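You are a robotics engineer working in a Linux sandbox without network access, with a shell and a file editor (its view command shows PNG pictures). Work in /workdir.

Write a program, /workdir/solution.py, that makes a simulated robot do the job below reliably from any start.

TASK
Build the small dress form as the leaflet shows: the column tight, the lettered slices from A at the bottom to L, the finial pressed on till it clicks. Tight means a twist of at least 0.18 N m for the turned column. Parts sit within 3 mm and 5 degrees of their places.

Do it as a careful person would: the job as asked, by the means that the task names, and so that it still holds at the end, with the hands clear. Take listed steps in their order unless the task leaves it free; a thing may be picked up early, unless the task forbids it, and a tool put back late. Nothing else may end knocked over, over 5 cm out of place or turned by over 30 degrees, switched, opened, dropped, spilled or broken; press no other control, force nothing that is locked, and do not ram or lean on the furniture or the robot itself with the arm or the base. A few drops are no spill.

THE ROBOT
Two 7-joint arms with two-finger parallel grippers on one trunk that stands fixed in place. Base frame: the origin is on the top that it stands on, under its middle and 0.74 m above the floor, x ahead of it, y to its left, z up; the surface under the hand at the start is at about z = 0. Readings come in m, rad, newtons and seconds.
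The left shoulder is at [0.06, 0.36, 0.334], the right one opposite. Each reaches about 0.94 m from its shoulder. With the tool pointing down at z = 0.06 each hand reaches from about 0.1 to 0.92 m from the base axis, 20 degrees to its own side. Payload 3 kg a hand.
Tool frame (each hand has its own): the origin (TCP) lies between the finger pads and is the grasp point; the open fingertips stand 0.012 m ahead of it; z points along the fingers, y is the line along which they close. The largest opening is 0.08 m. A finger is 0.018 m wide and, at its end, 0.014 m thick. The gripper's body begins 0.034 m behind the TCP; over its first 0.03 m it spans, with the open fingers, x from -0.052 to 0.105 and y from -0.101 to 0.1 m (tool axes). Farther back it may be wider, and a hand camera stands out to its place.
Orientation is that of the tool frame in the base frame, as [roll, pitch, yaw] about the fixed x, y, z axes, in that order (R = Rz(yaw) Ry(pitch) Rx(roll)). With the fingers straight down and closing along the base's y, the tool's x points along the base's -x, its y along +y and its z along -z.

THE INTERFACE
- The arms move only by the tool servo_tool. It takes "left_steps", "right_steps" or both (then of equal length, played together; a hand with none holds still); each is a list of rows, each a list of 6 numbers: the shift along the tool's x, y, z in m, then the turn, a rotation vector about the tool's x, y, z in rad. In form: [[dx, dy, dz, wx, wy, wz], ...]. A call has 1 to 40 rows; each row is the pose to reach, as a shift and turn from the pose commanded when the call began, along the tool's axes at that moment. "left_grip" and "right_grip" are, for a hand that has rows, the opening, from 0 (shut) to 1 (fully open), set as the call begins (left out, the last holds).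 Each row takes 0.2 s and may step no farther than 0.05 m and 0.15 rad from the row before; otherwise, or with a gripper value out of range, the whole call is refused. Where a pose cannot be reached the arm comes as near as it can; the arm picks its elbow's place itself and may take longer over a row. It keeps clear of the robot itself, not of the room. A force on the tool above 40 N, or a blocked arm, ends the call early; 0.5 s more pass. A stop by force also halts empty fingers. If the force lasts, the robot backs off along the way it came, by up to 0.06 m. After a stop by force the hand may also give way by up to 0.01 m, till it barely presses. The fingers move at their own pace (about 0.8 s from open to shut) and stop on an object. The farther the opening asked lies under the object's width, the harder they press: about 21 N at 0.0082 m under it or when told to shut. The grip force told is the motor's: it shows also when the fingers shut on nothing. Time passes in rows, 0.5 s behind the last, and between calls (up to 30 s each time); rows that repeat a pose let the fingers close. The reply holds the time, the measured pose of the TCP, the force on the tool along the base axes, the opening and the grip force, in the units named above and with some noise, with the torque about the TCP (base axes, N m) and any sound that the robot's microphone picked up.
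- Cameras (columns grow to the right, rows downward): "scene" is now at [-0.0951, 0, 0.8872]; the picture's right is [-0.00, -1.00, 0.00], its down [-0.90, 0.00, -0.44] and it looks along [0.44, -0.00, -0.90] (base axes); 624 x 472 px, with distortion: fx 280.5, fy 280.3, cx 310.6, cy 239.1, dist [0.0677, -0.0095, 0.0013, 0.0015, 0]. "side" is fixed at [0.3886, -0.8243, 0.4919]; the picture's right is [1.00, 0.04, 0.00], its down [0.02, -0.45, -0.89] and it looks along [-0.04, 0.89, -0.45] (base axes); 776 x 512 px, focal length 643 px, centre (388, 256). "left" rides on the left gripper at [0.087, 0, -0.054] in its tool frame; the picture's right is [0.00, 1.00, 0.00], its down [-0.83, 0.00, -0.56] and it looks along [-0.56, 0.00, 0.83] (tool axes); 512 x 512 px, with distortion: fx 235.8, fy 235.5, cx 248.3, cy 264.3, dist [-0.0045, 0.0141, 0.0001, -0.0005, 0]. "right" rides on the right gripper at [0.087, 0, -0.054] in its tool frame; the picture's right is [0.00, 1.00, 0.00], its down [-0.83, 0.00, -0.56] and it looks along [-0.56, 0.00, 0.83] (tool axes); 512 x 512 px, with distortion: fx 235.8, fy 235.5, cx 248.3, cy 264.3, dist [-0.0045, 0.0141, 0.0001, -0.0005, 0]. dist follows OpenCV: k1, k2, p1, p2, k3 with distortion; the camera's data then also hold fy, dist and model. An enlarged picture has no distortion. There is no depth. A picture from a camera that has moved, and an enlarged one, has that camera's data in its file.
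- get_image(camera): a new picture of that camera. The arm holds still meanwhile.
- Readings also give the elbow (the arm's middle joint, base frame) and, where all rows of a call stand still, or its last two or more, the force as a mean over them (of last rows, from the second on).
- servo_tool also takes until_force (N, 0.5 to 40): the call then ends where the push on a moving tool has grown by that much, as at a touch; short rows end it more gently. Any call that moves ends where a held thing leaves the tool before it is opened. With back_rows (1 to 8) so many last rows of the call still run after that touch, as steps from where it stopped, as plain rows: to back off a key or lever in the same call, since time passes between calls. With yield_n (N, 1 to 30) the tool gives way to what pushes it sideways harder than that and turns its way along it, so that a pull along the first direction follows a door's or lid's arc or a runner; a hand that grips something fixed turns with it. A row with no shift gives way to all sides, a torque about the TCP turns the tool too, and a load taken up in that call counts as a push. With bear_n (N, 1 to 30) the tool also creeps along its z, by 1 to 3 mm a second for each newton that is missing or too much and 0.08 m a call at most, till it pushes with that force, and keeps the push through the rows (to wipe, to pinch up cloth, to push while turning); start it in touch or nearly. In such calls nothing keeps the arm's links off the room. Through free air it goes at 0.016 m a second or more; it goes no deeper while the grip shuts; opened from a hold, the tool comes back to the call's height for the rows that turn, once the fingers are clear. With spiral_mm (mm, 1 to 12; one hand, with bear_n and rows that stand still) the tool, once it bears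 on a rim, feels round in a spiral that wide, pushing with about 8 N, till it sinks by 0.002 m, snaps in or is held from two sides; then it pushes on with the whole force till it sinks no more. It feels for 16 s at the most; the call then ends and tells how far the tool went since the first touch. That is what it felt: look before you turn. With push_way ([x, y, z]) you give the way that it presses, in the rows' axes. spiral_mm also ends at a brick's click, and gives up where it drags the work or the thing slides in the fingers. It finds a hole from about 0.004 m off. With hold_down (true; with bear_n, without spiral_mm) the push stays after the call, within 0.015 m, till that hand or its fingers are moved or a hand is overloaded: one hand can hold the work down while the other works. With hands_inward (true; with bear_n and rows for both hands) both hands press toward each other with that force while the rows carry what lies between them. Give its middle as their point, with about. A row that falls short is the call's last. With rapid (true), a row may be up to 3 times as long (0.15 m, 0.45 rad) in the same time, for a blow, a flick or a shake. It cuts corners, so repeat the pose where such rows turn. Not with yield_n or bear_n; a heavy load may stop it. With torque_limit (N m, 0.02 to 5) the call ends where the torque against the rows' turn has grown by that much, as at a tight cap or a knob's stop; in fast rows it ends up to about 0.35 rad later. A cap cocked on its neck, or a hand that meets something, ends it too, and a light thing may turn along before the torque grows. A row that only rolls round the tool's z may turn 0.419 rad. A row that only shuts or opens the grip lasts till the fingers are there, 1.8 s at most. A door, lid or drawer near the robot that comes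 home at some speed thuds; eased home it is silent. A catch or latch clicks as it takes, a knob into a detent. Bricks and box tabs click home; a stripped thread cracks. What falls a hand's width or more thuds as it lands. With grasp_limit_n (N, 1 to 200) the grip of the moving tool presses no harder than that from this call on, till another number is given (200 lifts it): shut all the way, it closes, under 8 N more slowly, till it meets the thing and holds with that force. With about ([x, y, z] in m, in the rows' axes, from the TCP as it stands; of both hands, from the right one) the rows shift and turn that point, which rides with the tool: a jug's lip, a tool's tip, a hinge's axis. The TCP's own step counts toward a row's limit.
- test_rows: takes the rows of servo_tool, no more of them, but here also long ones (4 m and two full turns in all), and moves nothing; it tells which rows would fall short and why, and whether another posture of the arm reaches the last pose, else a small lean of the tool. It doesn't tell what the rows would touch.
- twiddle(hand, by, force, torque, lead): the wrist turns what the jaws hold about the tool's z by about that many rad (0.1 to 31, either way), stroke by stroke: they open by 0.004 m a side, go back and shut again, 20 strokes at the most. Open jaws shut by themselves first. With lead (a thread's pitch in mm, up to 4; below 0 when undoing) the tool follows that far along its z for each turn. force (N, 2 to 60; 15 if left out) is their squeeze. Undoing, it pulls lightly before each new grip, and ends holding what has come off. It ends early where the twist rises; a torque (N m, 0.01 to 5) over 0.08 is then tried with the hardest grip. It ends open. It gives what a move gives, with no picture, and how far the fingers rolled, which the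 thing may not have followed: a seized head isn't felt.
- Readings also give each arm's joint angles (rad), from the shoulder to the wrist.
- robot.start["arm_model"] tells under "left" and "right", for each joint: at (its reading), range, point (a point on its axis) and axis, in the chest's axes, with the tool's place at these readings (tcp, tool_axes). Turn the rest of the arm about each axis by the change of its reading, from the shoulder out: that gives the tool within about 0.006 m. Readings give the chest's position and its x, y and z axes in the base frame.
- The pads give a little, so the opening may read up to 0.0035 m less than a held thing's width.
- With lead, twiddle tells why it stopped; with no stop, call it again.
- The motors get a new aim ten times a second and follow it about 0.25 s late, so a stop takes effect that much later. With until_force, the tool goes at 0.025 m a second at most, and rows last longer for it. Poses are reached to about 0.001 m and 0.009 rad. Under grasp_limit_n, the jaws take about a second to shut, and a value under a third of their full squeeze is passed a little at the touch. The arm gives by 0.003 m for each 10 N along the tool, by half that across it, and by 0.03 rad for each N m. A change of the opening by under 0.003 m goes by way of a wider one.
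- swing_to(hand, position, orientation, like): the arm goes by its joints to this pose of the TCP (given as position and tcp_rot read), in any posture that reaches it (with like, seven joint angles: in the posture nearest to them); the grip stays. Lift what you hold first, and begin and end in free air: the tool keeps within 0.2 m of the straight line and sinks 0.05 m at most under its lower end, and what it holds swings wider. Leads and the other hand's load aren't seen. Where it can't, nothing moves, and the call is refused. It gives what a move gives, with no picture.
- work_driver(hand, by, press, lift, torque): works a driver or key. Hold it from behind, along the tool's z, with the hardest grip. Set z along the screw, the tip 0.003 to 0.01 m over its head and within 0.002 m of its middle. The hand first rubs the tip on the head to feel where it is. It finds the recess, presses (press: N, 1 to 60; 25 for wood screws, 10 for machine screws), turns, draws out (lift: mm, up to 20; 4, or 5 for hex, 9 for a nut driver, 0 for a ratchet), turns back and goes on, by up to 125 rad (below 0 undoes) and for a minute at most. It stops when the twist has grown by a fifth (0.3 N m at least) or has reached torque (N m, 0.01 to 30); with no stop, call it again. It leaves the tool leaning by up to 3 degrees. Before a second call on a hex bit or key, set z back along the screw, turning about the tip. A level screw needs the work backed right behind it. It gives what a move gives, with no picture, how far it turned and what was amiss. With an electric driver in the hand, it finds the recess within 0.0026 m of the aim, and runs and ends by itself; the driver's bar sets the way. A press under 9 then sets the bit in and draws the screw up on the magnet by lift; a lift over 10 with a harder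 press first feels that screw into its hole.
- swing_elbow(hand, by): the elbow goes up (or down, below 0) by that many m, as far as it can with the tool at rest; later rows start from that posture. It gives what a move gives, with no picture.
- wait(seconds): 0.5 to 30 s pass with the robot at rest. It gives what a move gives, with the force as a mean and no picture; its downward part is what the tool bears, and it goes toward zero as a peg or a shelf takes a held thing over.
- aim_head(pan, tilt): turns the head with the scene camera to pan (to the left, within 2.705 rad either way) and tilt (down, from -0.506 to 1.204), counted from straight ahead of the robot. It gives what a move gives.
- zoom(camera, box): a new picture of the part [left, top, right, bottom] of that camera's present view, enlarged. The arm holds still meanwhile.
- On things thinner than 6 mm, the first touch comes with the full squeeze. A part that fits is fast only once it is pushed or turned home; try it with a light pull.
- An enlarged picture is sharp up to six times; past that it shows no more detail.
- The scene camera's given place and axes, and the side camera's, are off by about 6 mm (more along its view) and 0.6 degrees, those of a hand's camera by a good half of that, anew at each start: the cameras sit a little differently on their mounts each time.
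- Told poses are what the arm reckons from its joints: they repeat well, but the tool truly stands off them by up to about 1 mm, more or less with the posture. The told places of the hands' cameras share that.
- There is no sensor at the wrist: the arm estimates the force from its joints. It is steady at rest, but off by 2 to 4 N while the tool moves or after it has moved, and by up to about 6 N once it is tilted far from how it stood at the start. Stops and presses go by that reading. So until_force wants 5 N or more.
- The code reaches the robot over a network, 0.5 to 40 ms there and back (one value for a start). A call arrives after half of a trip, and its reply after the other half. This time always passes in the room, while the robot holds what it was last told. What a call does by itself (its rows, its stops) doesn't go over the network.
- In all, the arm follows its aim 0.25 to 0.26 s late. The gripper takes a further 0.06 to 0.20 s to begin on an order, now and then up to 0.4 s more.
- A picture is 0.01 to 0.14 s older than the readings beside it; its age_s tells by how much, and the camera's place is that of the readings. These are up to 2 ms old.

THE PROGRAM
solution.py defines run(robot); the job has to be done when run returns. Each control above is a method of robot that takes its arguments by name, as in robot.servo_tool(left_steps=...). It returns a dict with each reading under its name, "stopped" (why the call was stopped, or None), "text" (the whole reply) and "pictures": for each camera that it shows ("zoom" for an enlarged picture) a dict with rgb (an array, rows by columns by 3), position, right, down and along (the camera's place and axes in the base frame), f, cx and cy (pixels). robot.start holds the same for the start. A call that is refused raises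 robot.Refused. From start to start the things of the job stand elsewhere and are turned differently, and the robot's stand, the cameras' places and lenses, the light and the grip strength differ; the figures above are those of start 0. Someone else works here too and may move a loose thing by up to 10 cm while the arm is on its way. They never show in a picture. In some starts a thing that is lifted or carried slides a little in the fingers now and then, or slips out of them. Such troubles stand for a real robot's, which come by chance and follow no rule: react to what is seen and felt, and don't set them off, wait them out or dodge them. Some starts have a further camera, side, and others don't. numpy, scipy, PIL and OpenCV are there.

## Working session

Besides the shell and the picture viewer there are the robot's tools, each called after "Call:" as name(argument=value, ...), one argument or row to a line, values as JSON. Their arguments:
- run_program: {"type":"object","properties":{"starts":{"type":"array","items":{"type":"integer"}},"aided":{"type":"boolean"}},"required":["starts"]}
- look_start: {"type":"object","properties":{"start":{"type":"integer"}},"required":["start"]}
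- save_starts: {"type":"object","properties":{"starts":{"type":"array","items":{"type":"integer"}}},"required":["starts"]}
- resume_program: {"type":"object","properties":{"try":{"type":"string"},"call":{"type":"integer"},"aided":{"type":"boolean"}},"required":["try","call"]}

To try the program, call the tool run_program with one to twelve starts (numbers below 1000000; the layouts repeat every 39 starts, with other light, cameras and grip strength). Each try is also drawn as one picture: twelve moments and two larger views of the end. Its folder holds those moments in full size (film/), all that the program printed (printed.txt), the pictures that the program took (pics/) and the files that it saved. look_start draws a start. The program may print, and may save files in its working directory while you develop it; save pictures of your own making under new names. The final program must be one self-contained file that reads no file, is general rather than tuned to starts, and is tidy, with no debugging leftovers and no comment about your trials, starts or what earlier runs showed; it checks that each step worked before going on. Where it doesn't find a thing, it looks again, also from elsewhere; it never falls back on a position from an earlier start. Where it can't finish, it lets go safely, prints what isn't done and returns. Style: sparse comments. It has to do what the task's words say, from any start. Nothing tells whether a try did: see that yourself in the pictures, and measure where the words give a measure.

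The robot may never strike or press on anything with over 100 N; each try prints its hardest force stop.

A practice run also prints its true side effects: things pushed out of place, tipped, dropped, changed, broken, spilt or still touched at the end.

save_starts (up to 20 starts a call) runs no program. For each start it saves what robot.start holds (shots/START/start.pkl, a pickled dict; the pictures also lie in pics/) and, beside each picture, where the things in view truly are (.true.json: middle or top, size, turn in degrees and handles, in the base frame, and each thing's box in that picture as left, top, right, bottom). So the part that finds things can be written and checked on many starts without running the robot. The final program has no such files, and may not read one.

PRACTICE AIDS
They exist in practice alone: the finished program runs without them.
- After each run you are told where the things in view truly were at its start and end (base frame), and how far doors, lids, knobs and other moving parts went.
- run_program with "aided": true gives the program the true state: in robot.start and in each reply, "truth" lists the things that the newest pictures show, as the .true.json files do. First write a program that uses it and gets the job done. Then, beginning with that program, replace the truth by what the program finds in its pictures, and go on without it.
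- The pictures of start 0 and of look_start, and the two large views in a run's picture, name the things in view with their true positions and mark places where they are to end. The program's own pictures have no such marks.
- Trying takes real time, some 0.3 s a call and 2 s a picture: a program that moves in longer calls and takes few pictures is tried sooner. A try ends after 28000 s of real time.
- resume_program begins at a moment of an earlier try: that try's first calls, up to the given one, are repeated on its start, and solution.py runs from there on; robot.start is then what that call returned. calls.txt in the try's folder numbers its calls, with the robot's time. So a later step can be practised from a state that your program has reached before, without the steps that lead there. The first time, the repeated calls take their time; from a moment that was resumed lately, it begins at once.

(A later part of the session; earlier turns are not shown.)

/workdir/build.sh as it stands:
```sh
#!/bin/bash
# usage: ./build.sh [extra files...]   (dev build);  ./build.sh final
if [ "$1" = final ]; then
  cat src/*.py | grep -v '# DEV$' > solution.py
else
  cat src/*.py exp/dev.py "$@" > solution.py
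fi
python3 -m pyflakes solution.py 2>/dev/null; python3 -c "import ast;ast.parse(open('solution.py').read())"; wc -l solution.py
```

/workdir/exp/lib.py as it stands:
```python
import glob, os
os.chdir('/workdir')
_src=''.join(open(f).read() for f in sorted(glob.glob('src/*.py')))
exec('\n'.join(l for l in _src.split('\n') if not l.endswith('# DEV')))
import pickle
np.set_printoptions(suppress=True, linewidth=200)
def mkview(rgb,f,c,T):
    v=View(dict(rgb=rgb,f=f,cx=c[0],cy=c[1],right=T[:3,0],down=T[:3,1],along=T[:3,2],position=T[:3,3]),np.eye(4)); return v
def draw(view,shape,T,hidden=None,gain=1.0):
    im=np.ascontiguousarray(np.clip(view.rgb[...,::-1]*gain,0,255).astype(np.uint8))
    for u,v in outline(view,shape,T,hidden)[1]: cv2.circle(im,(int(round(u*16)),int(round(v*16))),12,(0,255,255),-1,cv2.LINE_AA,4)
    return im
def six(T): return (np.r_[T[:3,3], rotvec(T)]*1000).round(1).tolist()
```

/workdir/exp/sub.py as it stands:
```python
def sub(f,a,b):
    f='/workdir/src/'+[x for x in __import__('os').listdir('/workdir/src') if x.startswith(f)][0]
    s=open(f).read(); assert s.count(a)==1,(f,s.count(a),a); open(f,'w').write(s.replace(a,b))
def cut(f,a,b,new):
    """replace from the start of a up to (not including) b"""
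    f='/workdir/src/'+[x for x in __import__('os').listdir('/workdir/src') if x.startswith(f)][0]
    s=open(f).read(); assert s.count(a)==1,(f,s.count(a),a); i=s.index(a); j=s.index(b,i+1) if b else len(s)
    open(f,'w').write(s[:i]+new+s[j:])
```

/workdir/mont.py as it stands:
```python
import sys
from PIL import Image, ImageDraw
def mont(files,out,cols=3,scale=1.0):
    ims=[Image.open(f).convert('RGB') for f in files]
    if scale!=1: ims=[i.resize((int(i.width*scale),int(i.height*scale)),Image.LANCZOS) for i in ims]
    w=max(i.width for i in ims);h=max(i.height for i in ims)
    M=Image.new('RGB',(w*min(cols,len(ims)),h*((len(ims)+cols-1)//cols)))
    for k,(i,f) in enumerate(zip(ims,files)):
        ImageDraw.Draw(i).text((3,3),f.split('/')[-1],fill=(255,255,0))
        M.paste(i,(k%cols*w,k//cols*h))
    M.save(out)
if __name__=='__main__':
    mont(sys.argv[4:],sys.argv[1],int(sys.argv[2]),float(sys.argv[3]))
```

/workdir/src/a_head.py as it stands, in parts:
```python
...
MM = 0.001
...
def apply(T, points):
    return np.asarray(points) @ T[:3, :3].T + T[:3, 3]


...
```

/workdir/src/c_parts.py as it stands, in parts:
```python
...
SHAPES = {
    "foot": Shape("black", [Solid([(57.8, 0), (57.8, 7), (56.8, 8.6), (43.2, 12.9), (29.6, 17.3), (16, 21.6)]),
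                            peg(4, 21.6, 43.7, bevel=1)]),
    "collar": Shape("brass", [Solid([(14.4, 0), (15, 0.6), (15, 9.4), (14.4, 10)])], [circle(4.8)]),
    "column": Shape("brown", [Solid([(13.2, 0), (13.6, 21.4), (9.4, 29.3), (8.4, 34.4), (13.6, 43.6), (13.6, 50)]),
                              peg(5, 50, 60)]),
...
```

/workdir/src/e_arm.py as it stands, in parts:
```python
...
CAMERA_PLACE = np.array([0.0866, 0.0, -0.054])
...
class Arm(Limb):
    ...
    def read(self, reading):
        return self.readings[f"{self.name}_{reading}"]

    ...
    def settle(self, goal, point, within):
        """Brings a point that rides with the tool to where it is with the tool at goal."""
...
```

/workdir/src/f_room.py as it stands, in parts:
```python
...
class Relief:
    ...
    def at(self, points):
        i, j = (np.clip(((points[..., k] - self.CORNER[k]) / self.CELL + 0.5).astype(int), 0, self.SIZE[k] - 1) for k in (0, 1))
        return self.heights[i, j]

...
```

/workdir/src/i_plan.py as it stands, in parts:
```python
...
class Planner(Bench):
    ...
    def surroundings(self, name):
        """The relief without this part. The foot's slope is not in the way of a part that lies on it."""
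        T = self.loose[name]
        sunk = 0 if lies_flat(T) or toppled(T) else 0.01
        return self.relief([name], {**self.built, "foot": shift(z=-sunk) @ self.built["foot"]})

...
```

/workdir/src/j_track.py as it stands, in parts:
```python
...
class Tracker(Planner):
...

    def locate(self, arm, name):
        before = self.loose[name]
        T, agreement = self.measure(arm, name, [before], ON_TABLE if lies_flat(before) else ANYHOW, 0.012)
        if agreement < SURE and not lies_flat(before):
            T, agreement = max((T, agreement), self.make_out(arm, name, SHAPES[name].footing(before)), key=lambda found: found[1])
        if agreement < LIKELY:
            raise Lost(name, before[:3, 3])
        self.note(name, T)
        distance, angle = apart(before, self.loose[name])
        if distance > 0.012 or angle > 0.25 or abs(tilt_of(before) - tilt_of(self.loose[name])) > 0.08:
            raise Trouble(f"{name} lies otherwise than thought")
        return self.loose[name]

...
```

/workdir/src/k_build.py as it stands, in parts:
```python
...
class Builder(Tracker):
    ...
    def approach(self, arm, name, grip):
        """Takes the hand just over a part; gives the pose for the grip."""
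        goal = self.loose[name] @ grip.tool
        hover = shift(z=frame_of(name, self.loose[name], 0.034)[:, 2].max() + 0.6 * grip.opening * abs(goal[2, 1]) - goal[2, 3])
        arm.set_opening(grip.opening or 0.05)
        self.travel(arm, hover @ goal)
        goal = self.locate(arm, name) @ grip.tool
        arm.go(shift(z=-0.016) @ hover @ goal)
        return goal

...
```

Call:
run_program(
  starts=[93,96,132,123,154,155,99,100,101,102,103,104],
)

```text
start 93: the program ran to its end; ended at 752 s after 612 calls; force stops 0; side effects: none; picture: runs/034_start93/film.png
truly, at the start (base frame, m): form foot middle [0.391, 0.04, 0.022], turned -91.0 degrees; column collar middle [0.251, 0.396, 0.005], turned 145.0 degrees; hip plate middle [0.497, 0.037, 0.011], turned -90.0 degrees; form slice middle [0.385, 0.186, 0.01], turned -3.0 degrees; form slice middle [0.11, -0.164, 0.01], turned -18.0 degrees; form slice middle [0.269, 0.249, 0.01], turned -108.0 degrees; form slice middle [0.317, -0.094, 0.01], turned -56.0 degrees; form slice middle [0.475, 0.289, 0.01], turned -1.0 degrees; form slice middle [0.409, -0.139, 0.01], turned 83.0 degrees; form slice middle [0.474, 0.154, 0.01], turned -106.0 degrees; form slice middle [0.208, -0.15, 0.01], turned 94.0 degrees; form slice middle [0.356, 0.375, 0.01], turned -11.0 degrees; form slice middle [0.329, -0.25, 0.01], turned -136.0 degrees; form slice middle [0.224, 0.051, 0.01], turned -25.0 degrees; form slice middle [0.487, -0.16, 0.011], turned 91.0 degrees; form neck middle [0.163, 0.276, 0.019], turned 126.0 degrees
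truly, at the end (base frame, m): form foot middle [0.391, 0.039, 0.022], turned -90.0 degrees; column collar middle [0.392, 0.039, 0.027], turned -136.0 degrees; hip plate middle [0.392, 0.041, 0.092], turned -23.0 degrees; form slice middle [0.393, 0.041, 0.106], turned -23.0 degrees; form slice middle [0.393, 0.042, 0.119], turned -23.0 degrees; form slice middle [0.392, 0.041, 0.132], turned -23.0 degrees; form slice middle [0.392, 0.04, 0.145], turned -23.0 degrees; form slice middle [0.392, 0.039, 0.158], turned -23.0 degrees; form slice middle [0.392, 0.038, 0.171], turned -23.0 degrees; form slice middle [0.392, 0.038, 0.184], turned -23.0 degrees; form slice middle [0.391, 0.036, 0.197], turned -23.0 degrees; form slice middle [0.391, 0.034, 0.21], turned -22.0 degrees; form slice middle [0.391, 0.036, 0.223], turned -22.0 degrees; form slice middle [0.392, 0.039, 0.236], turned -22.0 degrees; form slice middle [0.393, 0.04, 0.25], turned -22.0 degrees; form neck middle [0.392, 0.039, 0.271], turned 120.0 degrees
T: hip has moved or fallen
T: it found no way there; nothing moved
The dress form is built.
real 819 cpu 61

start 96: the program ran to its end; ended at 580 s after 509 calls; force stops 0; side effects: none; picture: runs/034_start96/film.png
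truly, at the start (base frame, m): form foot middle [0.353, -0.049, 0.022], turned -84.0 degrees; column collar middle [0.175, -0.118, 0.005], turned 14.0 degrees; hip plate middle [0.482, -0.083, 0.011], turned 177.0 degrees; form slice middle [0.409, 0.087, 0.01], turned -79.0 degrees; form slice middle [0.27, -0.338, 0.01], turned 170.0 degrees; form slice middle [0.166, 0.208, 0.01], turned -66.0 degrees; form slice middle [0.351, -0.229, 0.01], turned -103.0 degrees; form slice middle [0.527, 0.212, 0.01], turned -134.0 degrees; form slice middle [0.535, -0.37, 0.01], turned -25.0 degrees; form slice middle [0.491, -0.006, 0.01], turned 95.0 degrees; form slice middle [0.218, -0.19, 0.01], turned -84.0 degrees; form slice middle [0.316, 0.08, 0.01], turned -75.0 degrees; form slice middle [0.392, -0.334, 0.01], turned -135.0 degrees; form slice middle [0.145, 0.04, 0.01], turned 89.0 degrees; form slice middle [0.47, -0.178, 0.011], turned -144.0 degrees; form neck middle [0.247, 0.267, 0.019], turned -38.0 degrees
truly, at the end (base frame, m): form foot middle [0.352, -0.048, 0.022], turned -81.0 degrees; column collar middle [0.352, -0.049, 0.027], turned 42.0 degrees; hip plate middle [0.352, -0.05, 0.092], turned -179.0 degrees; form slice middle [0.352, -0.05, 0.106], turned -180.0 degrees; form slice middle [0.352, -0.051, 0.119], turned -180.0 degrees; form slice middle [0.352, -0.05, 0.132], turned -179.0 degrees; form slice middle [0.352, -0.049, 0.145], turned -179.0 degrees; form slice middle [0.353, -0.048, 0.158], turned -179.0 degrees; form slice middle [0.353, -0.047, 0.171], turned -179.0 degrees; form slice middle [0.352, -0.046, 0.184], turned -179.0 degrees; form slice middle [0.352, -0.045, 0.197], turned -179.0 degrees; form slice middle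 [0.352, -0.042, 0.21], turned -179.0 degrees; form slice middle [0.352, -0.045, 0.223], turned -179.0 degrees; form slice middle [0.352, -0.048, 0.236], turned -180.0 degrees; form slice middle [0.352, -0.048, 0.25], turned -180.0 degrees; form neck middle [0.352, -0.047, 0.271], turned -53.0 degrees
T: ring has moved or fallen
The dress form is built.
real 712 cpu 51

start 132: the program ran to its end; ended at 786 s after 654 calls; force stops 0; side effects: none; picture: runs/034_start132/film.png
truly, at the start (base frame, m): form foot middle [0.391, 0.04, 0.022], turned -91.0 degrees; column collar middle [0.251, 0.396, 0.005], turned 145.0 degrees; hip plate middle [0.496, 0.037, 0.011], turned -90.0 degrees; form slice middle [0.385, 0.186, 0.01], turned -3.0 degrees; form slice middle [0.11, -0.164, 0.01], turned -18.0 degrees; form slice middle [0.269, 0.249, 0.01], turned -108.0 degrees; form slice middle [0.317, -0.094, 0.01], turned -56.0 degrees; form slice middle [0.474, 0.289, 0.01], turned -1.0 degrees; form slice middle [0.409, -0.138, 0.01], turned 83.0 degrees; form slice middle [0.474, 0.154, 0.01], turned -106.0 degrees; form slice middle [0.208, -0.149, 0.01], turned 94.0 degrees; form slice middle [0.356, 0.375, 0.01], turned -11.0 degrees; form slice middle [0.33, -0.249, 0.01], turned -136.0 degrees; form slice middle [0.224, 0.051, 0.01], turned -25.0 degrees; form slice middle [0.487, -0.159, 0.011], turned 91.0 degrees; form neck middle [0.163, 0.276, 0.019], turned 126.0 degrees
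truly, at the end (base frame, m): form foot middle [0.391, 0.039, 0.022], turned -88.0 degrees; column collar middle [0.391, 0.039, 0.027], turned -79.0 degrees; hip plate middle [0.392, 0.038, 0.092], turned -157.0 degrees; form slice middle [0.392, 0.038, 0.106], turned -157.0 degrees; form slice middle [0.392, 0.038, 0.119], turned -157.0 degrees; form slice middle [0.392, 0.038, 0.132], turned -157.0 degrees; form slice middle [0.392, 0.039, 0.145], turned -158.0 degrees; form slice middle [0.391, 0.04, 0.158], turned -158.0 degrees; form slice middle [0.391, 0.04, 0.171], turned -158.0 degrees; form slice middle [0.391, 0.041, 0.184], turned -158.0 degrees; form slice middle [0.39, 0.042, 0.197], turned -158.0 degrees; form slice middle [0.389, 0.044, 0.21], turned -157.0 degrees; form slice middle [0.39, 0.042, 0.223], turned -157.0 degrees; form slice middle [0.392, 0.039, 0.236], turned -157.0 degrees; form slice middle [0.392, 0.038, 0.25], turned -157.0 degrees; form neck middle [0.391, 0.039, 0.271], turned 120.0 degrees
T: collar has moved or fallen
T: C has moved or fallen
The dress form is built.
real 918 cpu 69

start 123: the program ran to its end; ended at 671 s after 594 calls; force stops 0; side effects: none; picture: runs/034_start123/film.png
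truly, at the start (base frame, m): form foot middle [0.354, 0.446, 0.022], turned -95.0 degrees; column collar middle [0.279, 0.3, 0.005], turned 86.0 degrees; hip plate middle [0.49, 0.446, 0.011], turned -76.0 degrees; form slice middle [0.373, 0.576, 0.01], turned -87.0 degrees; form slice middle [0.221, 0.15, 0.01], turned -99.0 degrees; form slice middle [0.185, 0.74, 0.01], turned 1.0 degrees; form slice middle [0.373, 0.276, 0.01], turned -165.0 degrees; form slice middle [0.482, 0.688, 0.01], turned 153.0 degrees; form slice middle [0.521, 0.169, 0.01], turned 48.0 degrees; form slice middle [0.483, 0.601, 0.01], turned 98.0 degrees; form slice middle [0.157, 0.249, 0.01], turned -13.0 degrees; form slice middle [0.319, 0.681, 0.01], turned 19.0 degrees; form slice middle [0.359, 0.166, 0.01], turned -21.0 degrees; form slice middle [0.137, 0.562, 0.01], turned 146.0 degrees; form slice middle [0.463, 0.257, 0.011], turned -114.0 degrees; form neck middle [0.273, 0.871, 0.019], turned -86.0 degrees
truly, at the end (base frame, m): form foot middle [0.355, 0.446, 0.022], turned -94.0 degrees; column collar middle [0.355, 0.446, 0.027], turned 125.0 degrees; hip plate middle [0.356, 0.446, 0.092], turned -90.0 degrees; form slice middle [0.357, 0.446, 0.106], turned -90.0 degrees; form slice middle [0.358, 0.446, 0.119], turned -90.0 degrees; form slice middle [0.357, 0.446, 0.132], turned -90.0 degrees; form slice middle [0.356, 0.446, 0.145], turned -90.0 degrees; form slice middle [0.355, 0.447, 0.158], turned -91.0 degrees; form slice middle [0.354, 0.447, 0.171], turned -91.0 degrees; form slice middle [0.354, 0.447, 0.184], turned -91.0 degrees; form slice middle [0.353, 0.447, 0.197], turned -91.0 degrees; form slice middle [0.351, 0.447, 0.21], turned -90.0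 degrees; form slice middle [0.353, 0.447, 0.223], turned -90.0 degrees; form slice middle [0.357, 0.447, 0.236], turned -90.0 degrees; form slice middle [0.357, 0.447, 0.25], turned -90.0 degrees; form neck middle [0.356, 0.447, 0.271], turned -64.0 degrees
T: A has moved or fallen
The dress form is built.
real 802 cpu 51

start 154: the program ran to its end; ended at 753 s after 650 calls; force stops 0; side effects: none; picture: runs/034_start154/film.png
truly, at the start (base frame, m): form foot middle [0.342, 0.43, 0.022], turned -98.0 degrees; column collar middle [0.189, 0.665, 0.005], turned 92.0 degrees; hip plate middle [0.491, 0.452, 0.011], turned -63.0 degrees; form slice middle [0.316, 0.549, 0.01], turned -167.0 degrees; form slice middle [0.26, 0.128, 0.01], turned 59.0 degrees; form slice middle [0.281, 0.724, 0.01], turned 72.0 degrees; form slice middle [0.382, 0.258, 0.01], turned -98.0 degrees; form slice middle [0.495, 0.628, 0.01], turned 94.0 degrees; form slice middle [0.541, 0.162, 0.01], turned -180.0 degrees; form slice middle [0.421, 0.572, 0.01], turned -62.0 degrees; form slice middle [0.18, 0.28, 0.01], turned -169.0 degrees; form slice middle [0.382, 0.744, 0.01], turned -84.0 degrees; form slice middle [0.286, 0.28, 0.01], turned 32.0 degrees; form slice middle [0.169, 0.507, 0.01], turned -15.0 degrees; form slice middle [0.453, 0.284, 0.011], turned 82.0 degrees; form neck middle [0.372, 0.648, 0.019], turned 113.0 degrees
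truly, at the end (base frame, m): form foot middle [0.343, 0.43, 0.022], turned -90.0 degrees; column collar middle [0.342, 0.431, 0.027], turned 56.0 degrees; hip plate middle [0.343, 0.429, 0.092], turned -157.0 degrees; form slice middle [0.343, 0.429, 0.106], turned -157.0 degrees; form slice middle [0.343, 0.428, 0.119], turned -158.0 degrees; form slice middle [0.343, 0.429, 0.132], turned -158.0 degrees; form slice middle [0.342, 0.43, 0.145], turned -158.0 degrees; form slice middle [0.342, 0.431, 0.158], turned -158.0 degrees; form slice middle [0.342, 0.432, 0.171], turned -157.0 degrees; form slice middle [0.342, 0.432, 0.184], turned -157.0 degrees; form slice middle [0.342, 0.433, 0.197], turned -157.0 degrees; form slice middle [0.341, 0.435, 0.21], turned -157.0 degrees; form slice middle [0.342, 0.433, 0.223], turned -158.0 degrees; form slice middle [0.343, 0.43, 0.236], turned -158.0 degrees; form slice middle [0.343, 0.429, 0.25], turned -158.0 degrees; form neck middle [0.343, 0.43, 0.271], turned 93.0 degrees
T: the left hand fell short
T: the left hand fell short
The dress form is built.
real 868 cpu 69

start 155: the program ran to its end; ended at 661 s after 553 calls; force stops 0; side effects: none; picture: runs/034_start155/film.png
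truly, at the start (base frame, m): form foot middle [0.369, 0.029, 0.022], turned 74.0 degrees; column collar middle [0.143, -0.044, 0.005], turned -22.0 degrees; hip plate middle [0.493, 0.025, 0.011], turned -103.0 degrees; form slice middle [0.367, 0.189, 0.01], turned -93.0 degrees; form slice middle [0.135, -0.21, 0.01], turned 22.0 degrees; form slice middle [0.208, 0.277, 0.01], turned 83.0 degrees; form slice middle [0.375, -0.115, 0.01], turned -146.0 degrees; form slice middle [0.552, 0.381, 0.01], turned -157.0 degrees; form slice middle [0.41, -0.252, 0.01], turned 159.0 degrees; form slice middle [0.48, 0.189, 0.01], turned -138.0 degrees; form slice middle [0.237, -0.112, 0.01], turned -91.0 degrees; form slice middle [0.352, 0.328, 0.01], turned 178.0 degrees; form slice middle [0.31, -0.211, 0.01], turned 160.0 degrees; form slice middle [0.229, 0.115, 0.01], turned -58.0 degrees; form slice middle [0.468, -0.119, 0.011], turned -103.0 degrees; form neck middle [0.334, 0.432, 0.019], turned 110.0 degrees
truly, at the end (base frame, m): form foot middle [0.369, 0.029, 0.022], turned 76.0 degrees; column collar middle [0.369, 0.029, 0.027], turned -50.0 degrees; hip plate middle [0.37, 0.028, 0.092], turned -158.0 degrees; form slice middle [0.37, 0.028, 0.106], turned -158.0 degrees; form slice middle [0.37, 0.027, 0.119], turned -158.0 degrees; form slice middle [0.37, 0.028, 0.132], turned -158.0 degrees; form slice middle [0.37, 0.028, 0.145], turned -158.0 degrees; form slice middle [0.37, 0.03, 0.158], turned -159.0 degrees; form slice middle [0.37, 0.03, 0.171], turned -159.0 degrees; form slice middle [0.37, 0.031, 0.184], turned -159.0 degrees; form slice middle [0.37, 0.032, 0.197], turned -159.0 degrees; form slice middle [0.369, 0.033, 0.21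], turned -159.0 degrees; form slice middle [0.37, 0.031, 0.223], turned -159.0 degrees; form slice middle [0.371, 0.028, 0.236], turned -159.0 degrees; form slice middle [0.371, 0.028, 0.25], turned -159.0 degrees; form neck middle [0.371, 0.029, 0.271], turned 71.0 degrees
T: it found no way there; nothing moved
The dress form is built.
real 787 cpu 55

start 99: the program ran to its end; ended at 618 s after 526 calls; force stops 0; side effects: none; picture: runs/034_start99/film.png
truly, at the start (base frame, m): form foot middle [0.366, 0.348, 0.022], turned -99.0 degrees; column collar middle [0.253, 0.366, 0.005], turned -166.0 degrees; hip plate middle [0.488, 0.264, 0.011], turned -81.0 degrees; form slice middle [0.402, 0.49, 0.01], turned -102.0 degrees; form slice middle [0.142, 0.132, 0.01], turned -19.0 degrees; form slice middle [0.155, 0.595, 0.01], turned 64.0 degrees; form slice middle [0.365, 0.218, 0.01], turned 47.0 degrees; form slice middle [0.473, 0.619, 0.01], turned -88.0 degrees; form slice middle [0.613, 0.026, 0.01], turned 70.0 degrees; form slice middle [0.485, 0.446, 0.01], turned -75.0 degrees; form slice middle [0.27, 0.117, 0.01], turned -86.0 degrees; form slice middle [0.265, 0.634, 0.01], turned 119.0 degrees; form slice middle [0.368, 0.11, 0.01], turned -55.0 degrees; form slice middle [0.175, 0.479, 0.01], turned 59.0 degrees; form slice middle [0.482, 0.123, 0.011], turned -82.0 degrees; form neck middle [0.366, 0.641, 0.019], turned -175.0 degrees
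truly, at the end (base frame, m): form foot middle [0.366, 0.349, 0.022], turned -99.0 degrees; column collar middle [0.366, 0.349, 0.027], turned -169.0 degrees; hip plate middle [0.366, 0.35, 0.092], turned 0.0 degrees; form slice middle [0.366, 0.35, 0.106], turned 0.0 degrees; form slice middle [0.366, 0.351, 0.119], turned 0.0 degrees; form slice middle [0.366, 0.35, 0.132], turned 0.0 degrees; form slice middle [0.366, 0.349, 0.145], turned 0.0 degrees; form slice middle [0.366, 0.348, 0.158], turned 0.0 degrees; form slice middle [0.366, 0.347, 0.171], turned 0.0 degrees; form slice middle [0.367, 0.347, 0.184], turned 0.0 degrees; form slice middle [0.367, 0.346, 0.197], turned 1.0 degrees; form slice middle [0.366, 0.344, 0.21], turned 1.0 degrees; form slice middle [0.367, 0.346, 0.223], turned 0.0 degrees; form slice middle [0.367, 0.349, 0.236], turned 1.0 degrees; form slice middle [0.367, 0.349, 0.25], turned 1.0 degrees; form neck middle [0.367, 0.348, 0.271], turned 143.0 degrees
T: hip has moved or fallen
The dress form is built.
real 739 cpu 50

start 100: the program ran to its end; ended at 621 s after 531 calls; force stops 0; side effects: none; picture: runs/034_start100/film.png
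truly, at the start (base frame, m): form foot middle [0.372, 0.042, 0.022], turned -93.0 degrees; column collar middle [0.264, 0.026, 0.005], turned -19.0 degrees; hip plate middle [0.492, -0.004, 0.011], turned -70.0 degrees; form slice middle [0.338, 0.182, 0.01], turned -74.0 degrees; form slice middle [0.221, -0.238, 0.01], turned 103.0 degrees; form slice middle [0.263, 0.317, 0.01], turned -136.0 degrees; form slice middle [0.347, -0.09, 0.01], turned 1.0 degrees; form slice middle [0.571, 0.372, 0.01], turned -150.0 degrees; form slice middle [0.427, -0.233, 0.01], turned -176.0 degrees; form slice middle [0.432, 0.161, 0.01], turned -99.0 degrees; form slice middle [0.232, -0.081, 0.01], turned 57.0 degrees; form slice middle [0.471, 0.268, 0.01], turned -76.0 degrees; form slice middle [0.328, -0.193, 0.01], turned 152.0 degrees; form slice middle [0.207, 0.106, 0.01], turned -177.0 degrees; form slice middle [0.427, -0.159, 0.011], turned -78.0 degrees; form neck middle [0.423, 0.438, 0.019], turned -115.0 degrees
truly, at the end (base frame, m): form foot middle [0.371, 0.042, 0.022], turned -93.0 degrees; column collar middle [0.371, 0.041, 0.027], turned -7.0 degrees; hip plate middle [0.372, 0.043, 0.092], turned -22.0 degrees; form slice middle [0.372, 0.043, 0.106], turned -22.0 degrees; form slice middle [0.372, 0.045, 0.119], turned -22.0 degrees; form slice middle [0.372, 0.043, 0.132], turned -22.0 degrees; form slice middle [0.372, 0.043, 0.145], turned -22.0 degrees; form slice middle [0.372, 0.042, 0.158], turned -22.0 degrees; form slice middle [0.372, 0.041, 0.171], turned -22.0 degrees; form slice middle [0.372, 0.04, 0.184], turned -22.0 degrees; form slice middle [0.372, 0.039, 0.197], turned -22.0 degrees; form slice middle [0.37, 0.037, 0.21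], turned -22.0 degrees; form slice middle [0.371, 0.04, 0.223], turned -22.0 degrees; form slice middle [0.372, 0.043, 0.236], turned -22.0 degrees; form slice middle [0.372, 0.044, 0.25], turned -22.0 degrees; form neck middle [0.371, 0.042, 0.271], turned -172.0 degrees
The dress form is built.
real 748 cpu 49

start 101: the program ran to its end; ended at 636 s after 550 calls; force stops 0; side effects: none; picture: runs/034_start101/film.png
truly, at the start (base frame, m): form foot middle [0.377, -0.063, 0.022], turned -90.0 degrees; column collar middle [0.263, -0.04, 0.005], turned 162.0 degrees; hip plate middle [0.482, -0.015, 0.011], turned -88.0 degrees; form slice middle [0.384, 0.089, 0.01], turned 115.0 degrees; form slice middle [0.281, -0.403, 0.01], turned -74.0 degrees; form slice middle [0.147, 0.234, 0.01], turned 118.0 degrees; form slice middle [0.331, -0.211, 0.01], turned 107.0 degrees; form slice middle [0.484, 0.194, 0.01], turned 20.0 degrees; form slice middle [0.517, -0.359, 0.01], turned 170.0 degrees; form slice middle [0.476, 0.079, 0.01], turned -89.0 degrees; form slice middle [0.236, -0.269, 0.01], turned -61.0 degrees; form slice middle [0.346, 0.231, 0.01], turned 120.0 degrees; form slice middle [0.386, -0.345, 0.01], turned 73.0 degrees; form slice middle [0.165, 0.0, 0.01], turned 171.0 degrees; form slice middle [0.443, -0.224, 0.011], turned -10.0 degrees; form neck middle [0.139, 0.105, 0.019], turned 57.0 degrees
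truly, at the end (base frame, m): form foot middle [0.376, -0.063, 0.022], turned -86.0 degrees; column collar middle [0.376, -0.063, 0.027], turned 176.0 degrees; hip plate middle [0.377, -0.062, 0.092], turned -45.0 degrees; form slice middle [0.378, -0.062, 0.106], turned -45.0 degrees; form slice middle [0.378, -0.062, 0.119], turned -45.0 degrees; form slice middle [0.378, -0.063, 0.132], turned -45.0 degrees; form slice middle [0.378, -0.063, 0.145], turned -45.0 degrees; form slice middle [0.377, -0.064, 0.158], turned -45.0 degrees; form slice middle [0.376, -0.064, 0.171], turned -45.0 degrees; form slice middle [0.376, -0.065, 0.184], turned -45.0 degrees; form slice middle [0.375, -0.065, 0.197], turned -45.0 degrees; form slice middle [0.374, -0.066, 0.21], turned -45.0 degrees; form slice middle [0.375, -0.065, 0.223], turned -45.0 degrees; form slice middle [0.377, -0.062, 0.236], turned -45.0 degrees; form slice middle [0.378, -0.062, 0.25], turned -45.0 degrees; form neck middle [0.377, -0.063, 0.271], turned 132.0 degrees
The dress form is built.
real 776 cpu 49

start 102: the program ran to its end; ended at 665 s after 575 calls; force stops 0; side effects: none; picture: runs/034_start102/film.png
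truly, at the start (base frame, m): form foot middle [0.22, 0.037, 0.022], turned -173.0 degrees; column collar middle [0.501, -0.02, 0.005], turned -115.0 degrees; hip plate middle [0.409, 0.064, 0.011], turned -34.0 degrees; form slice middle [0.396, 0.191, 0.01], turned 147.0 degrees; form slice middle [0.17, -0.189, 0.01], turned -163.0 degrees; form slice middle [0.233, 0.397, 0.01], turned -87.0 degrees; form slice middle [0.433, -0.117, 0.01], turned -97.0 degrees; form slice middle [0.455, 0.336, 0.01], turned -98.0 degrees; form slice middle [0.485, -0.261, 0.01], turned 30.0 degrees; form slice middle [0.491, 0.186, 0.01], turned -96.0 degrees; form slice middle [0.156, -0.085, 0.01], turned -86.0 degrees; form slice middle [0.347, 0.337, 0.01], turned -27.0 degrees; form slice middle [0.339, -0.235, 0.01], turned -107.0 degrees; form slice middle [0.271, 0.189, 0.01], turned 48.0 degrees; form slice middle [0.502, -0.104, 0.011], turned 106.0 degrees; form neck middle [0.312, 0.435, 0.019], turned 86.0 degrees
truly, at the end (base frame, m): form foot middle [0.22, 0.037, 0.022], turned -171.0 degrees; column collar middle [0.22, 0.037, 0.027], turned -178.0 degrees; hip plate middle [0.22, 0.039, 0.092], turned 0.0 degrees; form slice middle [0.219, 0.038, 0.106], turned 0.0 degrees; form slice middle [0.22, 0.039, 0.119], turned 0.0 degrees; form slice middle [0.219, 0.039, 0.132], turned 0.0 degrees; form slice middle [0.219, 0.038, 0.145], turned 1.0 degrees; form slice middle [0.22, 0.037, 0.158], turned 0.0 degrees; form slice middle [0.22, 0.036, 0.171], turned 0.0 degrees; form slice middle [0.219, 0.036, 0.184], turned 0.0 degrees; form slice middle [0.219, 0.035, 0.197], turned 0.0 degrees; form slice middle [0.219, 0.032, 0.21], turned 0.0 degrees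; form slice middle [0.219, 0.035, 0.223], turned 0.0 degrees; form slice middle [0.219, 0.038, 0.236], turned 0.0 degrees; form slice middle [0.22, 0.039, 0.25], turned 0.0 degrees; form neck middle [0.22, 0.038, 0.271], turned 48.0 degrees
T: collar has moved or fallen
T: C has moved or fallen
The dress form is built.
real 780 cpu 51

start 103: the program ran to its end; ended at 850 s after 661 calls; force stops 0; side effects: none; picture: runs/034_start103/film.png
truly, at the start (base frame, m): form foot middle [0.32, -0.02, 0.022], turned -114.0 degrees; column collar middle [0.108, 0.003, 0.005], turned -60.0 degrees; hip plate middle [0.447, -0.036, 0.011], turned -99.0 degrees; form slice middle [0.328, 0.123, 0.01], turned -89.0 degrees; form slice middle [0.244, -0.334, 0.01], turned -92.0 degrees; form slice middle [0.237, 0.31, 0.01], turned -3.0 degrees; form slice middle [0.329, -0.169, 0.01], turned -14.0 degrees; form slice middle [0.479, 0.263, 0.01], turned -79.0 degrees; form slice middle [0.425, -0.291, 0.01], turned -60.0 degrees; form slice middle [0.41, 0.129, 0.01], turned -117.0 degrees; form slice middle [0.082, -0.08, 0.01], turned -163.0 degrees; form slice middle [0.375, 0.264, 0.01], turned 50.0 degrees; form slice middle [0.325, -0.273, 0.01], turned -87.0 degrees; form slice middle [0.185, 0.05, 0.01], turned -95.0 degrees; form slice middle [0.424, -0.163, 0.011], turned 24.0 degrees; form neck middle [0.169, 0.396, 0.019], turned -70.0 degrees
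truly, at the end (base frame, m): form foot middle [0.32, -0.021, 0.022], turned -110.0 degrees; column collar middle [0.319, -0.021, 0.027], turned -64.0 degrees; hip plate middle [0.32, -0.023, 0.092], turned 180.0 degrees; form slice middle [0.32, -0.023, 0.106], turned 180.0 degrees; form slice middle [0.32, -0.024, 0.119], turned 180.0 degrees; form slice middle [0.32, -0.023, 0.132], turned 180.0 degrees; form slice middle [0.32, -0.022, 0.145], turned 180.0 degrees; form slice middle [0.32, -0.02, 0.158], turned 180.0 degrees; form slice middle [0.32, -0.02, 0.171], turned 180.0 degrees; form slice middle [0.32, -0.02, 0.184], turned 180.0 degrees; form slice middle [0.32, -0.019, 0.197], turned 180.0 degrees; form slice middle [0.32, -0.017, 0.21], turned 180.0 degrees; form slice middle [0.32, -0.019, 0.223], turned 180.0 degrees; form slice middle [0.32, -0.022, 0.236], turned 180.0 degrees; form slice middle [0.32, -0.022, 0.25], turned 180.0 degrees; form neck middle [0.319, -0.021, 0.271], turned -131.0 degrees
T: collar has moved or fallen
T: collar has moved or fallen
T: collar has moved or fallen
T: collar has moved or fallen
T: collar has moved or fallen
T: A has moved or fallen
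T: it found no way there; nothing moved
The dress form is built.
real 927 cpu 94

start 104: the program ran to its end; ended at 1075 s after 794 calls; force stops 0; side effects: none; picture: runs/034_start104/film.png
truly, at the start (base frame, m): form foot middle [0.369, -0.017, 0.022], turned -83.0 degrees; column collar middle [0.259, 0.072, 0.005], turned -85.0 degrees; hip plate middle [0.484, -0.017, 0.011], turned 86.0 degrees; form slice middle [0.352, 0.103, 0.01], turned 12.0 degrees; form slice middle [0.255, -0.376, 0.01], turned -58.0 degrees; form slice middle [0.108, 0.193, 0.01], turned -119.0 degrees; form slice middle [0.409, -0.187, 0.01], turned -126.0 degrees; form slice middle [0.425, 0.212, 0.01], turned 145.0 degrees; form slice middle [0.471, -0.316, 0.01], turned 110.0 degrees; form slice middle [0.49, 0.099, 0.01], turned -80.0 degrees; form slice middle [0.282, -0.2, 0.01], turned -93.0 degrees; form slice middle [0.22, 0.226, 0.01], turned 140.0 degrees; form slice middle [0.363, -0.35, 0.01], turned -169.0 degrees; form slice middle [0.187, 0.008, 0.01], turned 86.0 degrees; form slice middle [0.498, -0.144, 0.011], turned 100.0 degrees; form neck middle [0.302, 0.32, 0.019], turned 71.0 degrees
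truly, at the end (base frame, m): form foot middle [0.369, -0.017, 0.022], turned -82.0 degrees; column collar middle [0.369, -0.018, 0.027], turned 153.0 degrees; hip plate middle [0.37, -0.019, 0.092], turned 180.0 degrees; form slice middle [0.37, -0.019, 0.106], turned 180.0 degrees; form slice middle [0.37, -0.02, 0.119], turned 180.0 degrees; form slice middle [0.37, -0.019, 0.132], turned -180.0 degrees; form slice middle [0.369, -0.018, 0.145], turned -180.0 degrees; form slice middle [0.369, -0.017, 0.158], turned -180.0 degrees; form slice middle [0.37, -0.017, 0.171], turned -180.0 degrees; form slice middle [0.37, -0.016, 0.184], turned -180.0 degrees; form slice middle [0.37, -0.016, 0.197], turned -180.0 degrees; form slice middle [0.37, -0.013, 0.21], turned -180.0 degrees; form slice middle [0.37, -0.016, 0.223], turned 180.0 degrees; form slice middle [0.37, -0.019, 0.236], turned 180.0 degrees; form slice middle [0.37, -0.019, 0.25], turned 180.0 degrees; form neck middle [0.37, -0.018, 0.271], turned 57.0 degrees
T: collar has moved or fallen
T: collar lies otherwise than thought
T: column has moved or fallen
T: A has moved or fallen
T: something is in the way under B
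The dress form is built.
real 1154 cpu 175
```

```bash
cd /workdir; grep -E "PLAN|TROUBLE|measure [0-9]+ (collar)|LEFT collar" runs/034_start103/log.txt | sed -E 's/ moved .*//' | cut -c1-125 | head -42; echo; grep -E "PLAN|TROUBLE" runs/034_start104/log.txt | cut -c1-125 | head -34
```

```text
[  135] PLAN collar right 8.5 grip 1.5 lean 0.8 use 0 [134.1, 67.9, -0.2] yaw -82.4 up [0.0, 0.0, 1.0]
[  147]    measure 1 collar 0.7 [107.7, 3.6, -1.4] yaw -82.4 up [-0.001, -0.001, 1.0]
[  164]    measure 2 collar 0.68 [132.4, 65.9, -1.7] yaw 0.0 up [0.0, 0.001, 1.0]
[  165] PLAN collar left 2.5 grip 1.0 lean 0.5 use 2 [318.8, -19.6, 21.2] yaw -90.0 up [0.0, 0.0, 1.0]
[  171]    measure 3 collar 0.64 [133.5, 65.7, 0.2] yaw -76.0 up [0.002, -0.002, 1.0]
[  173]    measure 4 collar 0.19 [144.9, 75.7, 0.6] yaw -76.0 up [0.0, 0.001, 1.0]
[  174] TROUBLE Lost collar has
[  180]    measure 5 collar 0.66 [132.7, 66.0, -1.7] yaw 0.0 up [0.001, 0.0, 1.0]
[  180] PLAN collar left 4.5 grip 1.0 lean 0.5 use 2 [318.8, -19.6, 21.2] yaw -90.0 up [0.0, 0.0, 1.0]
[  186]    measure 6 collar 0.65 [133.7, 65.8, 0.0] yaw -76.0 up [0.003, -0.002, 1.0]
[  188]    measure 7 collar 0.18 [140.5, 78.7, 0.1] yaw -76.0 up [0.0, 0.0, 1.0]
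[  188] TROUBLE Lost collar has
[  194]    measure 8 collar 0.69 [132.2, 66.0, -2.1] yaw 0.0 up [0.001, 0.0, 1.0]
[  195] PLAN collar right 4.5 grip 1.0 lean 0.5 use 2 [318.8, -19.6, 21.2] yaw -0.0 up [0.0, 0.0, 1.0]
[  201]    measure 9 collar 0.64 [133.4, 65.8, -0.1] yaw -76.0 up [0.002, -0.002, 1.0]
[  203]    measure 10 collar 0.38 [125.2, 51.9, 0.9] yaw -76.0 up [-0.002, 0.0, 1.0]
[  203] TROUBLE Lost collar has
[  210]    measure 11 collar 0.66 [132.6, 65.9, -2.0] yaw 0.0 up [0.0, 0.0, 1.0]
[  212] PLAN collar left 6.5 grip 1.0 lean 0.5 use 2 [318.8, -19.6, 21.2] yaw -90.0 up [0.0, 0.0, 1.0]
[  217]    measure 12 collar 0.66 [133.7, 65.9, 0.3] yaw -76.0 up [0.003, -0.003, 1.0]
[  219]    measure 13 collar 0.19 [141.8, 77.8, 0.6] yaw -76.0 up [-0.0, 0.0, 1.0]
[  219] TROUBLE Lost collar has
[  225]    measure 14 collar 0.66 [132.5, 66.1, -1.9] yaw 0.0 up [0.0, 0.0, 1.0]
[  228] PLAN collar right 6.5 grip 1.0 lean 0.5 use 2 [318.8, -19.6, 21.2] yaw -0.0 up [0.0, 0.0, 1.0]
[  235]    measure 15 collar 0.68 [133.5, 65.5, -0.2] yaw -76.0 up [0.002, -0.001, 1.0]
[  237]    measure 16 collar 0.4 [122.1, 54.8, 0.6] yaw -76.0 up [0.0, -0.0, 1.0]
[  237] TROUBLE Lost collar has
[  244]    measure 17 collar 0.68 [132.4, 66.0, -1.6] yaw 0.0 up [0.002, 0.001, 1.0]
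[  246] PLAN collar right 6.8 grip 0.5 lean 0.0 use 0 [156.1, 121.4, -0.1] yaw -76.0 up [0.0, 0.0, 1.0]
[  253]    measure 18 collar 0.69 [133.4, 65.7, 0.1] yaw -76.0 up [0.004, -0.004, 1.0]
[  264]    measure 19 collar 0.64 [134.6, 72.0, -1.8] yaw -0.0 up [0.001, 0.001, 1.0]
[  265]    measure 20 collar 0.65 [134.2, 71.9, -2.6] yaw 0.0 up [0.006, 0.009, 1.0]
[  266]    measure 21 collar 0.68 [126.4, 70.1, -19.0] yaw -0.8 up [-0.877, -0.198, -0.438]
[  267] PLAN collar left 4.1 grip 0.8 lean 0.4 use 2 [318.8, -19.6, 21.2] yaw -90.0 up [0.0, 0.0, 1.0]
[  271]    measure 22 collar 0.64 [135.3, 72.7, -0.3] yaw -75.3 up [-0.001, 0.001, 1.0]
[  274]    measure 23 collar 0.65 [135.1, 72.6, 0.1] yaw -75.3 up [-0.002, 0.002, 1.0]
[  280]    measure 25 collar 0.77 [340.8, -40.7, 65.9] yaw -90.0 up [-0.012, -0.005, 1.0]
[  284]    LEFT collar 0.4 of 22.1 rise 0.3 [-0.1, -0.0, 0.4, 3.0, -3.8, 0.9]
[  287]    measure 26 collar 0.71 [319.2, -19.4, 21.6] yaw -90.0 up [-0.002, 0.002, 1.0]
[  288] PLAN column right 0.0 grip 0 lean 0.0 use 2 [319.8, -19.9, 31.2] yaw 45.0 up [0.0, 0.0, 1.0]
[  384] PLAN hip left 5.8 grip 3.4 lean 0.2 use 1 [240.0, -105.8, 0.0] yaw 180.0 up [0.0, 0.0, 1.0]
[  403] PLAN hip right 0.0 grip 0 lean 0.0 use 2 [319.6, -20.8, 81.2] yaw 180.0 up [0.0, 0.0, 1.0]

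[  116] PLAN A right 0.4 grip 0 lean 0.0 use 1 [360.0, 152.2, 0.0] yaw 0.0 up [0.0, 0.0, 1.0]
[  139] PLAN L right 1.8 grip 1 lean 0.0 use 1 [195.0, 107.2, 0.0] yaw -135.0 up [0.0, 0.0, 1.0]
[  162] PLAN collar right 0.3 grip 0 lean 0.0 use 2 [369.4, -17.8, 21.8] yaw -67.5 up [0.0, 0.0, 1.0]
[  172] TROUBLE Lost collar has moved or fallen
[  180] PLAN collar right 0.8 grip 0.4 lean 0.13 use 2 [369.4, -17.8, 21.8] yaw -90.0 up [0.0, 0.0, 1.0]
[  184] TROUBLE Trouble collar lies otherwise than thought
[  185] PLAN collar left 0.6 grip 0 lean 0.0 use 2 [369.4, -17.8, 21.8] yaw -45.0 up [0.0, 0.0, 1.0]
[  204] PLAN column right 0.0 grip 0 lean 0.0 use 2 [369.9, -16.7, 31.8] yaw 45.0 up [0.0, 0.0, 1.0]
[  215] TROUBLE Lost column has moved or fallen
[  275] PLAN column left 13.2 grip 5 lean 0.01 use 1 [365.0, 78.3, 13.6] yaw 0.0 up [1.0, 0.0, 0.0]
[  362] PLAN column right 12.5 grip 5 lean 0.01 use 1 [320.0, -116.7, 13.6] yaw 0.0 up [1.0, 0.0, 0.0]
[  483] PLAN column left 11.1 grip 2.9 lean 0.19 use 1 [342.3, -264.0, 13.6] yaw -45.0 up [0.707, -0.707, 0.0]
[  528] PLAN column right 5.9 grip 2.0 lean 0.57 use 1 [347.5, -266.7, 6.3] yaw 180.0 up [-0.099, 0.0, 0.995]
[  559] PLAN column left 0.0 grip 0 lean 0.0 use 2 [369.9, -16.7, 31.8] yaw 22.5 up [0.0, 0.0, 1.0]
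[  668] PLAN hip left 5.9 grip 3.4 lean 0.2 use 1 [285.0, -87.1, 0.0] yaw 180.0 up [0.0, 0.0, 1.0]
[  687] PLAN hip right 0.0 grip 0 lean 0.0 use 2 [370.0, -17.1, 81.8] yaw -180.0 up [0.0, 0.0, 1.0]
[  726] PLAN A left 0.1 grip 0 lean 0.0 use 2 [369.3, -17.6, 95.8] yaw -180.0 up [0.0, 0.0, 1.0]
[  735] TROUBLE Lost A has moved or fallen
[  740] PLAN A right 0.1 grip 0 lean 0.0 use 2 [369.3, -17.6, 95.8] yaw -180.0 up [0.0, 0.0, 1.0]
[  762] PLAN B right 5.5 grip 1.7 lean 0.85 use 1 [315.0, 212.4, 0.0] yaw 0.0 up [0.0, 0.0, 1.0]
[  780] TROUBLE Trouble something is in the way under B
[  789] PLAN B right 0.1 grip 0 lean 0.0 use 2 [369.7, -17.3, 108.8] yaw 179.8 up [0.0, 0.0, 1.0]
[  817] PLAN C right 6.1 grip 3.4 lean 0.2 use 1 [450.0, 317.4, 0.0] yaw 180.0 up [0.0, 0.0, 1.0]
[  837] PLAN C left 0.0 grip 0 lean 0.0 use 2 [369.8, -17.6, 121.8] yaw 179.7 up [0.0, 0.0, 1.0]
[  860] PLAN D left 0.1 grip 0 lean 0.0 use 2 [370.3, -17.0, 134.8] yaw 179.8 up [0.0, 0.0, 1.0]
[  879] PLAN E right 0.0 grip 0 lean 0.0 use 2 [370.3, -17.8, 147.8] yaw 179.8 up [0.0, 0.0, 1.0]
[  900] PLAN F right 1.0 grip 1 lean 0.0 use 2 [369.8, -18.5, 160.8] yaw 179.6 up [0.0, 0.0, 1.0]
[  921] PLAN G left 1.4 grip 1 lean 0.0 use 2 [369.0, -18.6, 173.8] yaw -179.9 up [0.0, 0.0, 1.0]
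[  941] PLAN H left 0.1 grip 0 lean 0.0 use 2 [369.8, -16.4, 186.8] yaw -179.7 up [0.0, 0.0, 1.0]
[  961] PLAN I right 0.1 grip 0 lean 0.0 use 2 [370.0, -17.5, 199.8] yaw -179.7 up [0.0, 0.0, 1.0]
[  982] PLAN J left 0.5 grip 0 lean 0.0 use 2 [369.8, -18.3, 212.8] yaw -179.8 up [0.0, 0.0, 1.0]
[ 1006] PLAN K left 0.4 grip 0 lean 0.0 use 2 [370.4, -17.9, 225.8] yaw -179.6 up [0.0, 0.0, 1.0]
[ 1033] PLAN L right 0.3 grip 0 lean 0.0 use 2 [370.2, -17.5, 238.8] yaw -180.0 up [0.0, 0.0, 1.0]
[ 1063] PLAN neck right 0.3 grip 0 lean 0.0 use 2 [370.3, -18.6, 251.8] yaw -22.8 up [0.0, 0.0, 1.0]
```

```bash
cd /workdir && python3 mont.py /tmp/m3.png 4 0.7 runs/034_start103/m0{03,04,10,23}_collar.jpg; grep -B8 -A3 "in the way under B" runs/034_start104/log.txt | sed -E 's/ M \[[^]]*\]//' | cut -c1-250;  grep -A12 "PLAN collar right 6.8" runs/034_start103/log.txt | sed -E 's/ M \[[^]]*\]//' | cut -c1-200
```

```text
[  771]   681.9 r servo [255.5, -378.4, 47.1] yaw -1.00 gap 55.4 F [-1.1, -0.6, -1.6]
[  772]   682.7 r servo [255.4, -377.5, 66.7] yaw -1.00 gap 55.4 F [-0.6, -0.9, 0.4]
[  773]   684.7 r swing [259.9, 87.5, 201.5] yaw 0.01 gap 55.4 F [-0.8, -1.0, 1.0]
[  775]   686.2 r servo [318.3, 214.1, 61.2] yaw 0.01 gap 55.4 F [-1.9, -2.3, 1.0]
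[  776]    measure 77 B 0.63 [313.7, 211.7, 42.4] yaw -0.1 up [-0.046, 0.009, 0.999] moved [-1.4, -0.1, -2.2, -7.3, -47.2, -0.4] 
[  777]    measure 78 B 0.71 [313.7, 211.7, 43.0] yaw 0.3 up [-0.066, 0.001, 0.998] moved [-1.4, -0.2, -1.6, 0.2, -66.6, 6.1] 
[  778]   687.6 r servo [321.8, 214.9, 59.0] yaw 0.01 gap 55.4 F [-2.0, -1.6, 0.5]
[  780]   690.4 r servo [321.9, 215.2, 23.1] yaw 0.01 gap 55.4 F [-1.0, -2.0, 0.1] stopped in row 12 (right hand): the force on the tool changed by as much as was asked; the commanded pose now lies on the row's line, as far along as the tool got
[  780] TROUBLE Trouble something is in the way under B
[  782]   692.0 r servo [321.3, 214.3, 203.4] yaw 0.01 gap 55.4 F [-0.8, -2.4, -1.2]
[  782] STEP B t 692.0
[  783]   693.4 r swing [381.0, 139.5, 102.9] yaw 0.01 gap 55.4 F [-1.3, -1.5, 1.5]
[  246] PLAN collar right 6.8 grip 0.5 lean 0.0 use 0 [156.1, 121.4, -0.1] yaw -76.0 up [0.0, 0.0, 1.0]
[  247]   188.6 r servo [420.2, -534.2, 404.2] yaw -0.45 gap 79.9 F [-0.4, 0.2, 0.5]
[  248]   191.0 l swing [419.9, 534.3, 403.6] yaw 0.45 gap 43.9 F [-0.3, -0.3, -0.2]
[  249]   193.1 r swing [389.0, -214.3, 404.6] yaw 0.69 gap 79.9 F [0.4, 0.1, 1.6]
[  251]   195.3 r swing [191.7, 77.5, 63.8] yaw 1.81 gap 79.9 F [-0.8, 0.2, 1.5]
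[  252]   196.1 r servo [178.0, 76.6, 44.5] yaw 1.81 gap 79.9 F [0.3, 0.8, -1.6]
[  253]    measure 18 collar 0.69 [133.4, 65.7, 0.1] yaw -76.0 up [0.004, -0.004, 1.0] moved [0.3, 0.3, 0.2, -2.6, 4.9, 0.0] 
[  253]   196.8 r servo [177.7, 76.9, 27.4] yaw 1.81 gap 79.9 F [0.4, -0.8, -0.6]
[  254]   197.5 r servo [177.6, 76.8, 27.6] yaw 1.81 gap 79.9 F [0.7, -0.8, -0.1]
[  255]   199.0 r servo [177.8, 77.5, 22.0] yaw 1.82 gap 79.9 F [-0.8, -0.9, -1.5] stopped in row 5 (right hand): the force on the tool changed by as much as was asked; the commanded pose now lies on 
[  255]    missing collar
[  256]   199.7 r servo [177.8, 77.5, 21.8] yaw 1.82 gap 79.5 F [-0.2, -1.2, 5.2]
[  256]   201.0 r servo [181.1, 84.1, 21.6] yaw 1.82 gap 79.5 F [1.1, -1.3, 3.4] stopped in row 4 (right hand): the force on the tool changed by as much as was asked; the commanded pose now lies on th
```

View /tmp/m3.png

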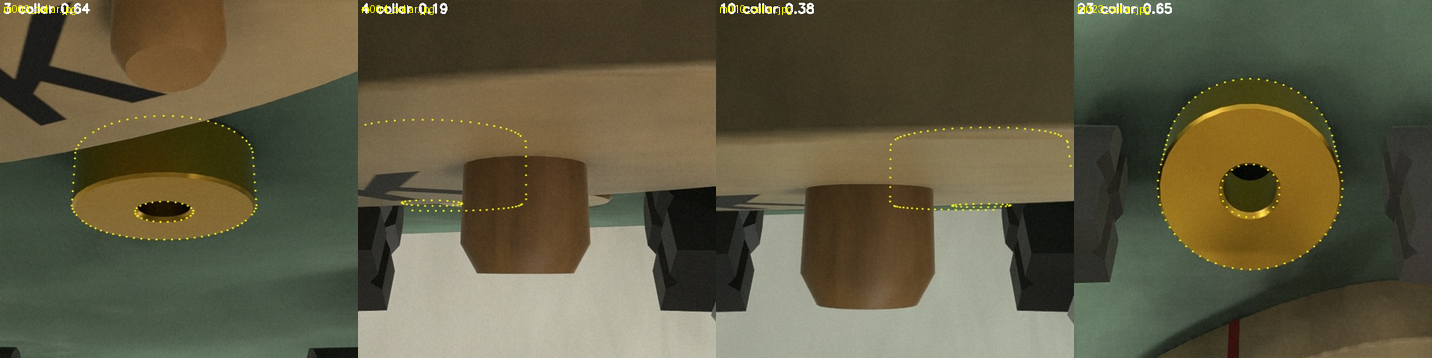

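```bash
cd /workdir && cat > /tmp/e.py <<'EOF'
exec(open('/workdir/exp/sub.py').read())
sub('k', '''            goal = self.locate(arm, name) @ grip.tool
            arm.settle(goal, (0, 0, 0), MM)
''', '''            if self.in_sight(arm, name):
                goal = self.locate(arm, name) @ grip.tool
            arm.settle(goal, (0, 0, 0), MM)
''')
sub('j', '''    def locate(self, arm, name):
''', '''    def in_sight(self, arm, name):
        ray = np.linspace(apply(arm.now, CAMERA_PLACE), apply(self.loose[name], (0, 0, SHAPES[name].seat / 2)), 30)
        return np.all(self.surroundings(name).at(ray) < ray[:, 2])

    def locate(self, arm, name):
''')
EOF
python3 /tmp/e.py; ./build.sh; python3 exp/mock.py 0 25 15
```

```text
2071 solution.py
25r FAIL no hand can get at neck sw110 collar r8.5/0.8D collar l2.3/0.4 hip l5.8/0.2* B l6.5/0.2* D l2.7/0.4 H l3.5/0.5 LOOK [neck: no hand can get at neck]x15
```

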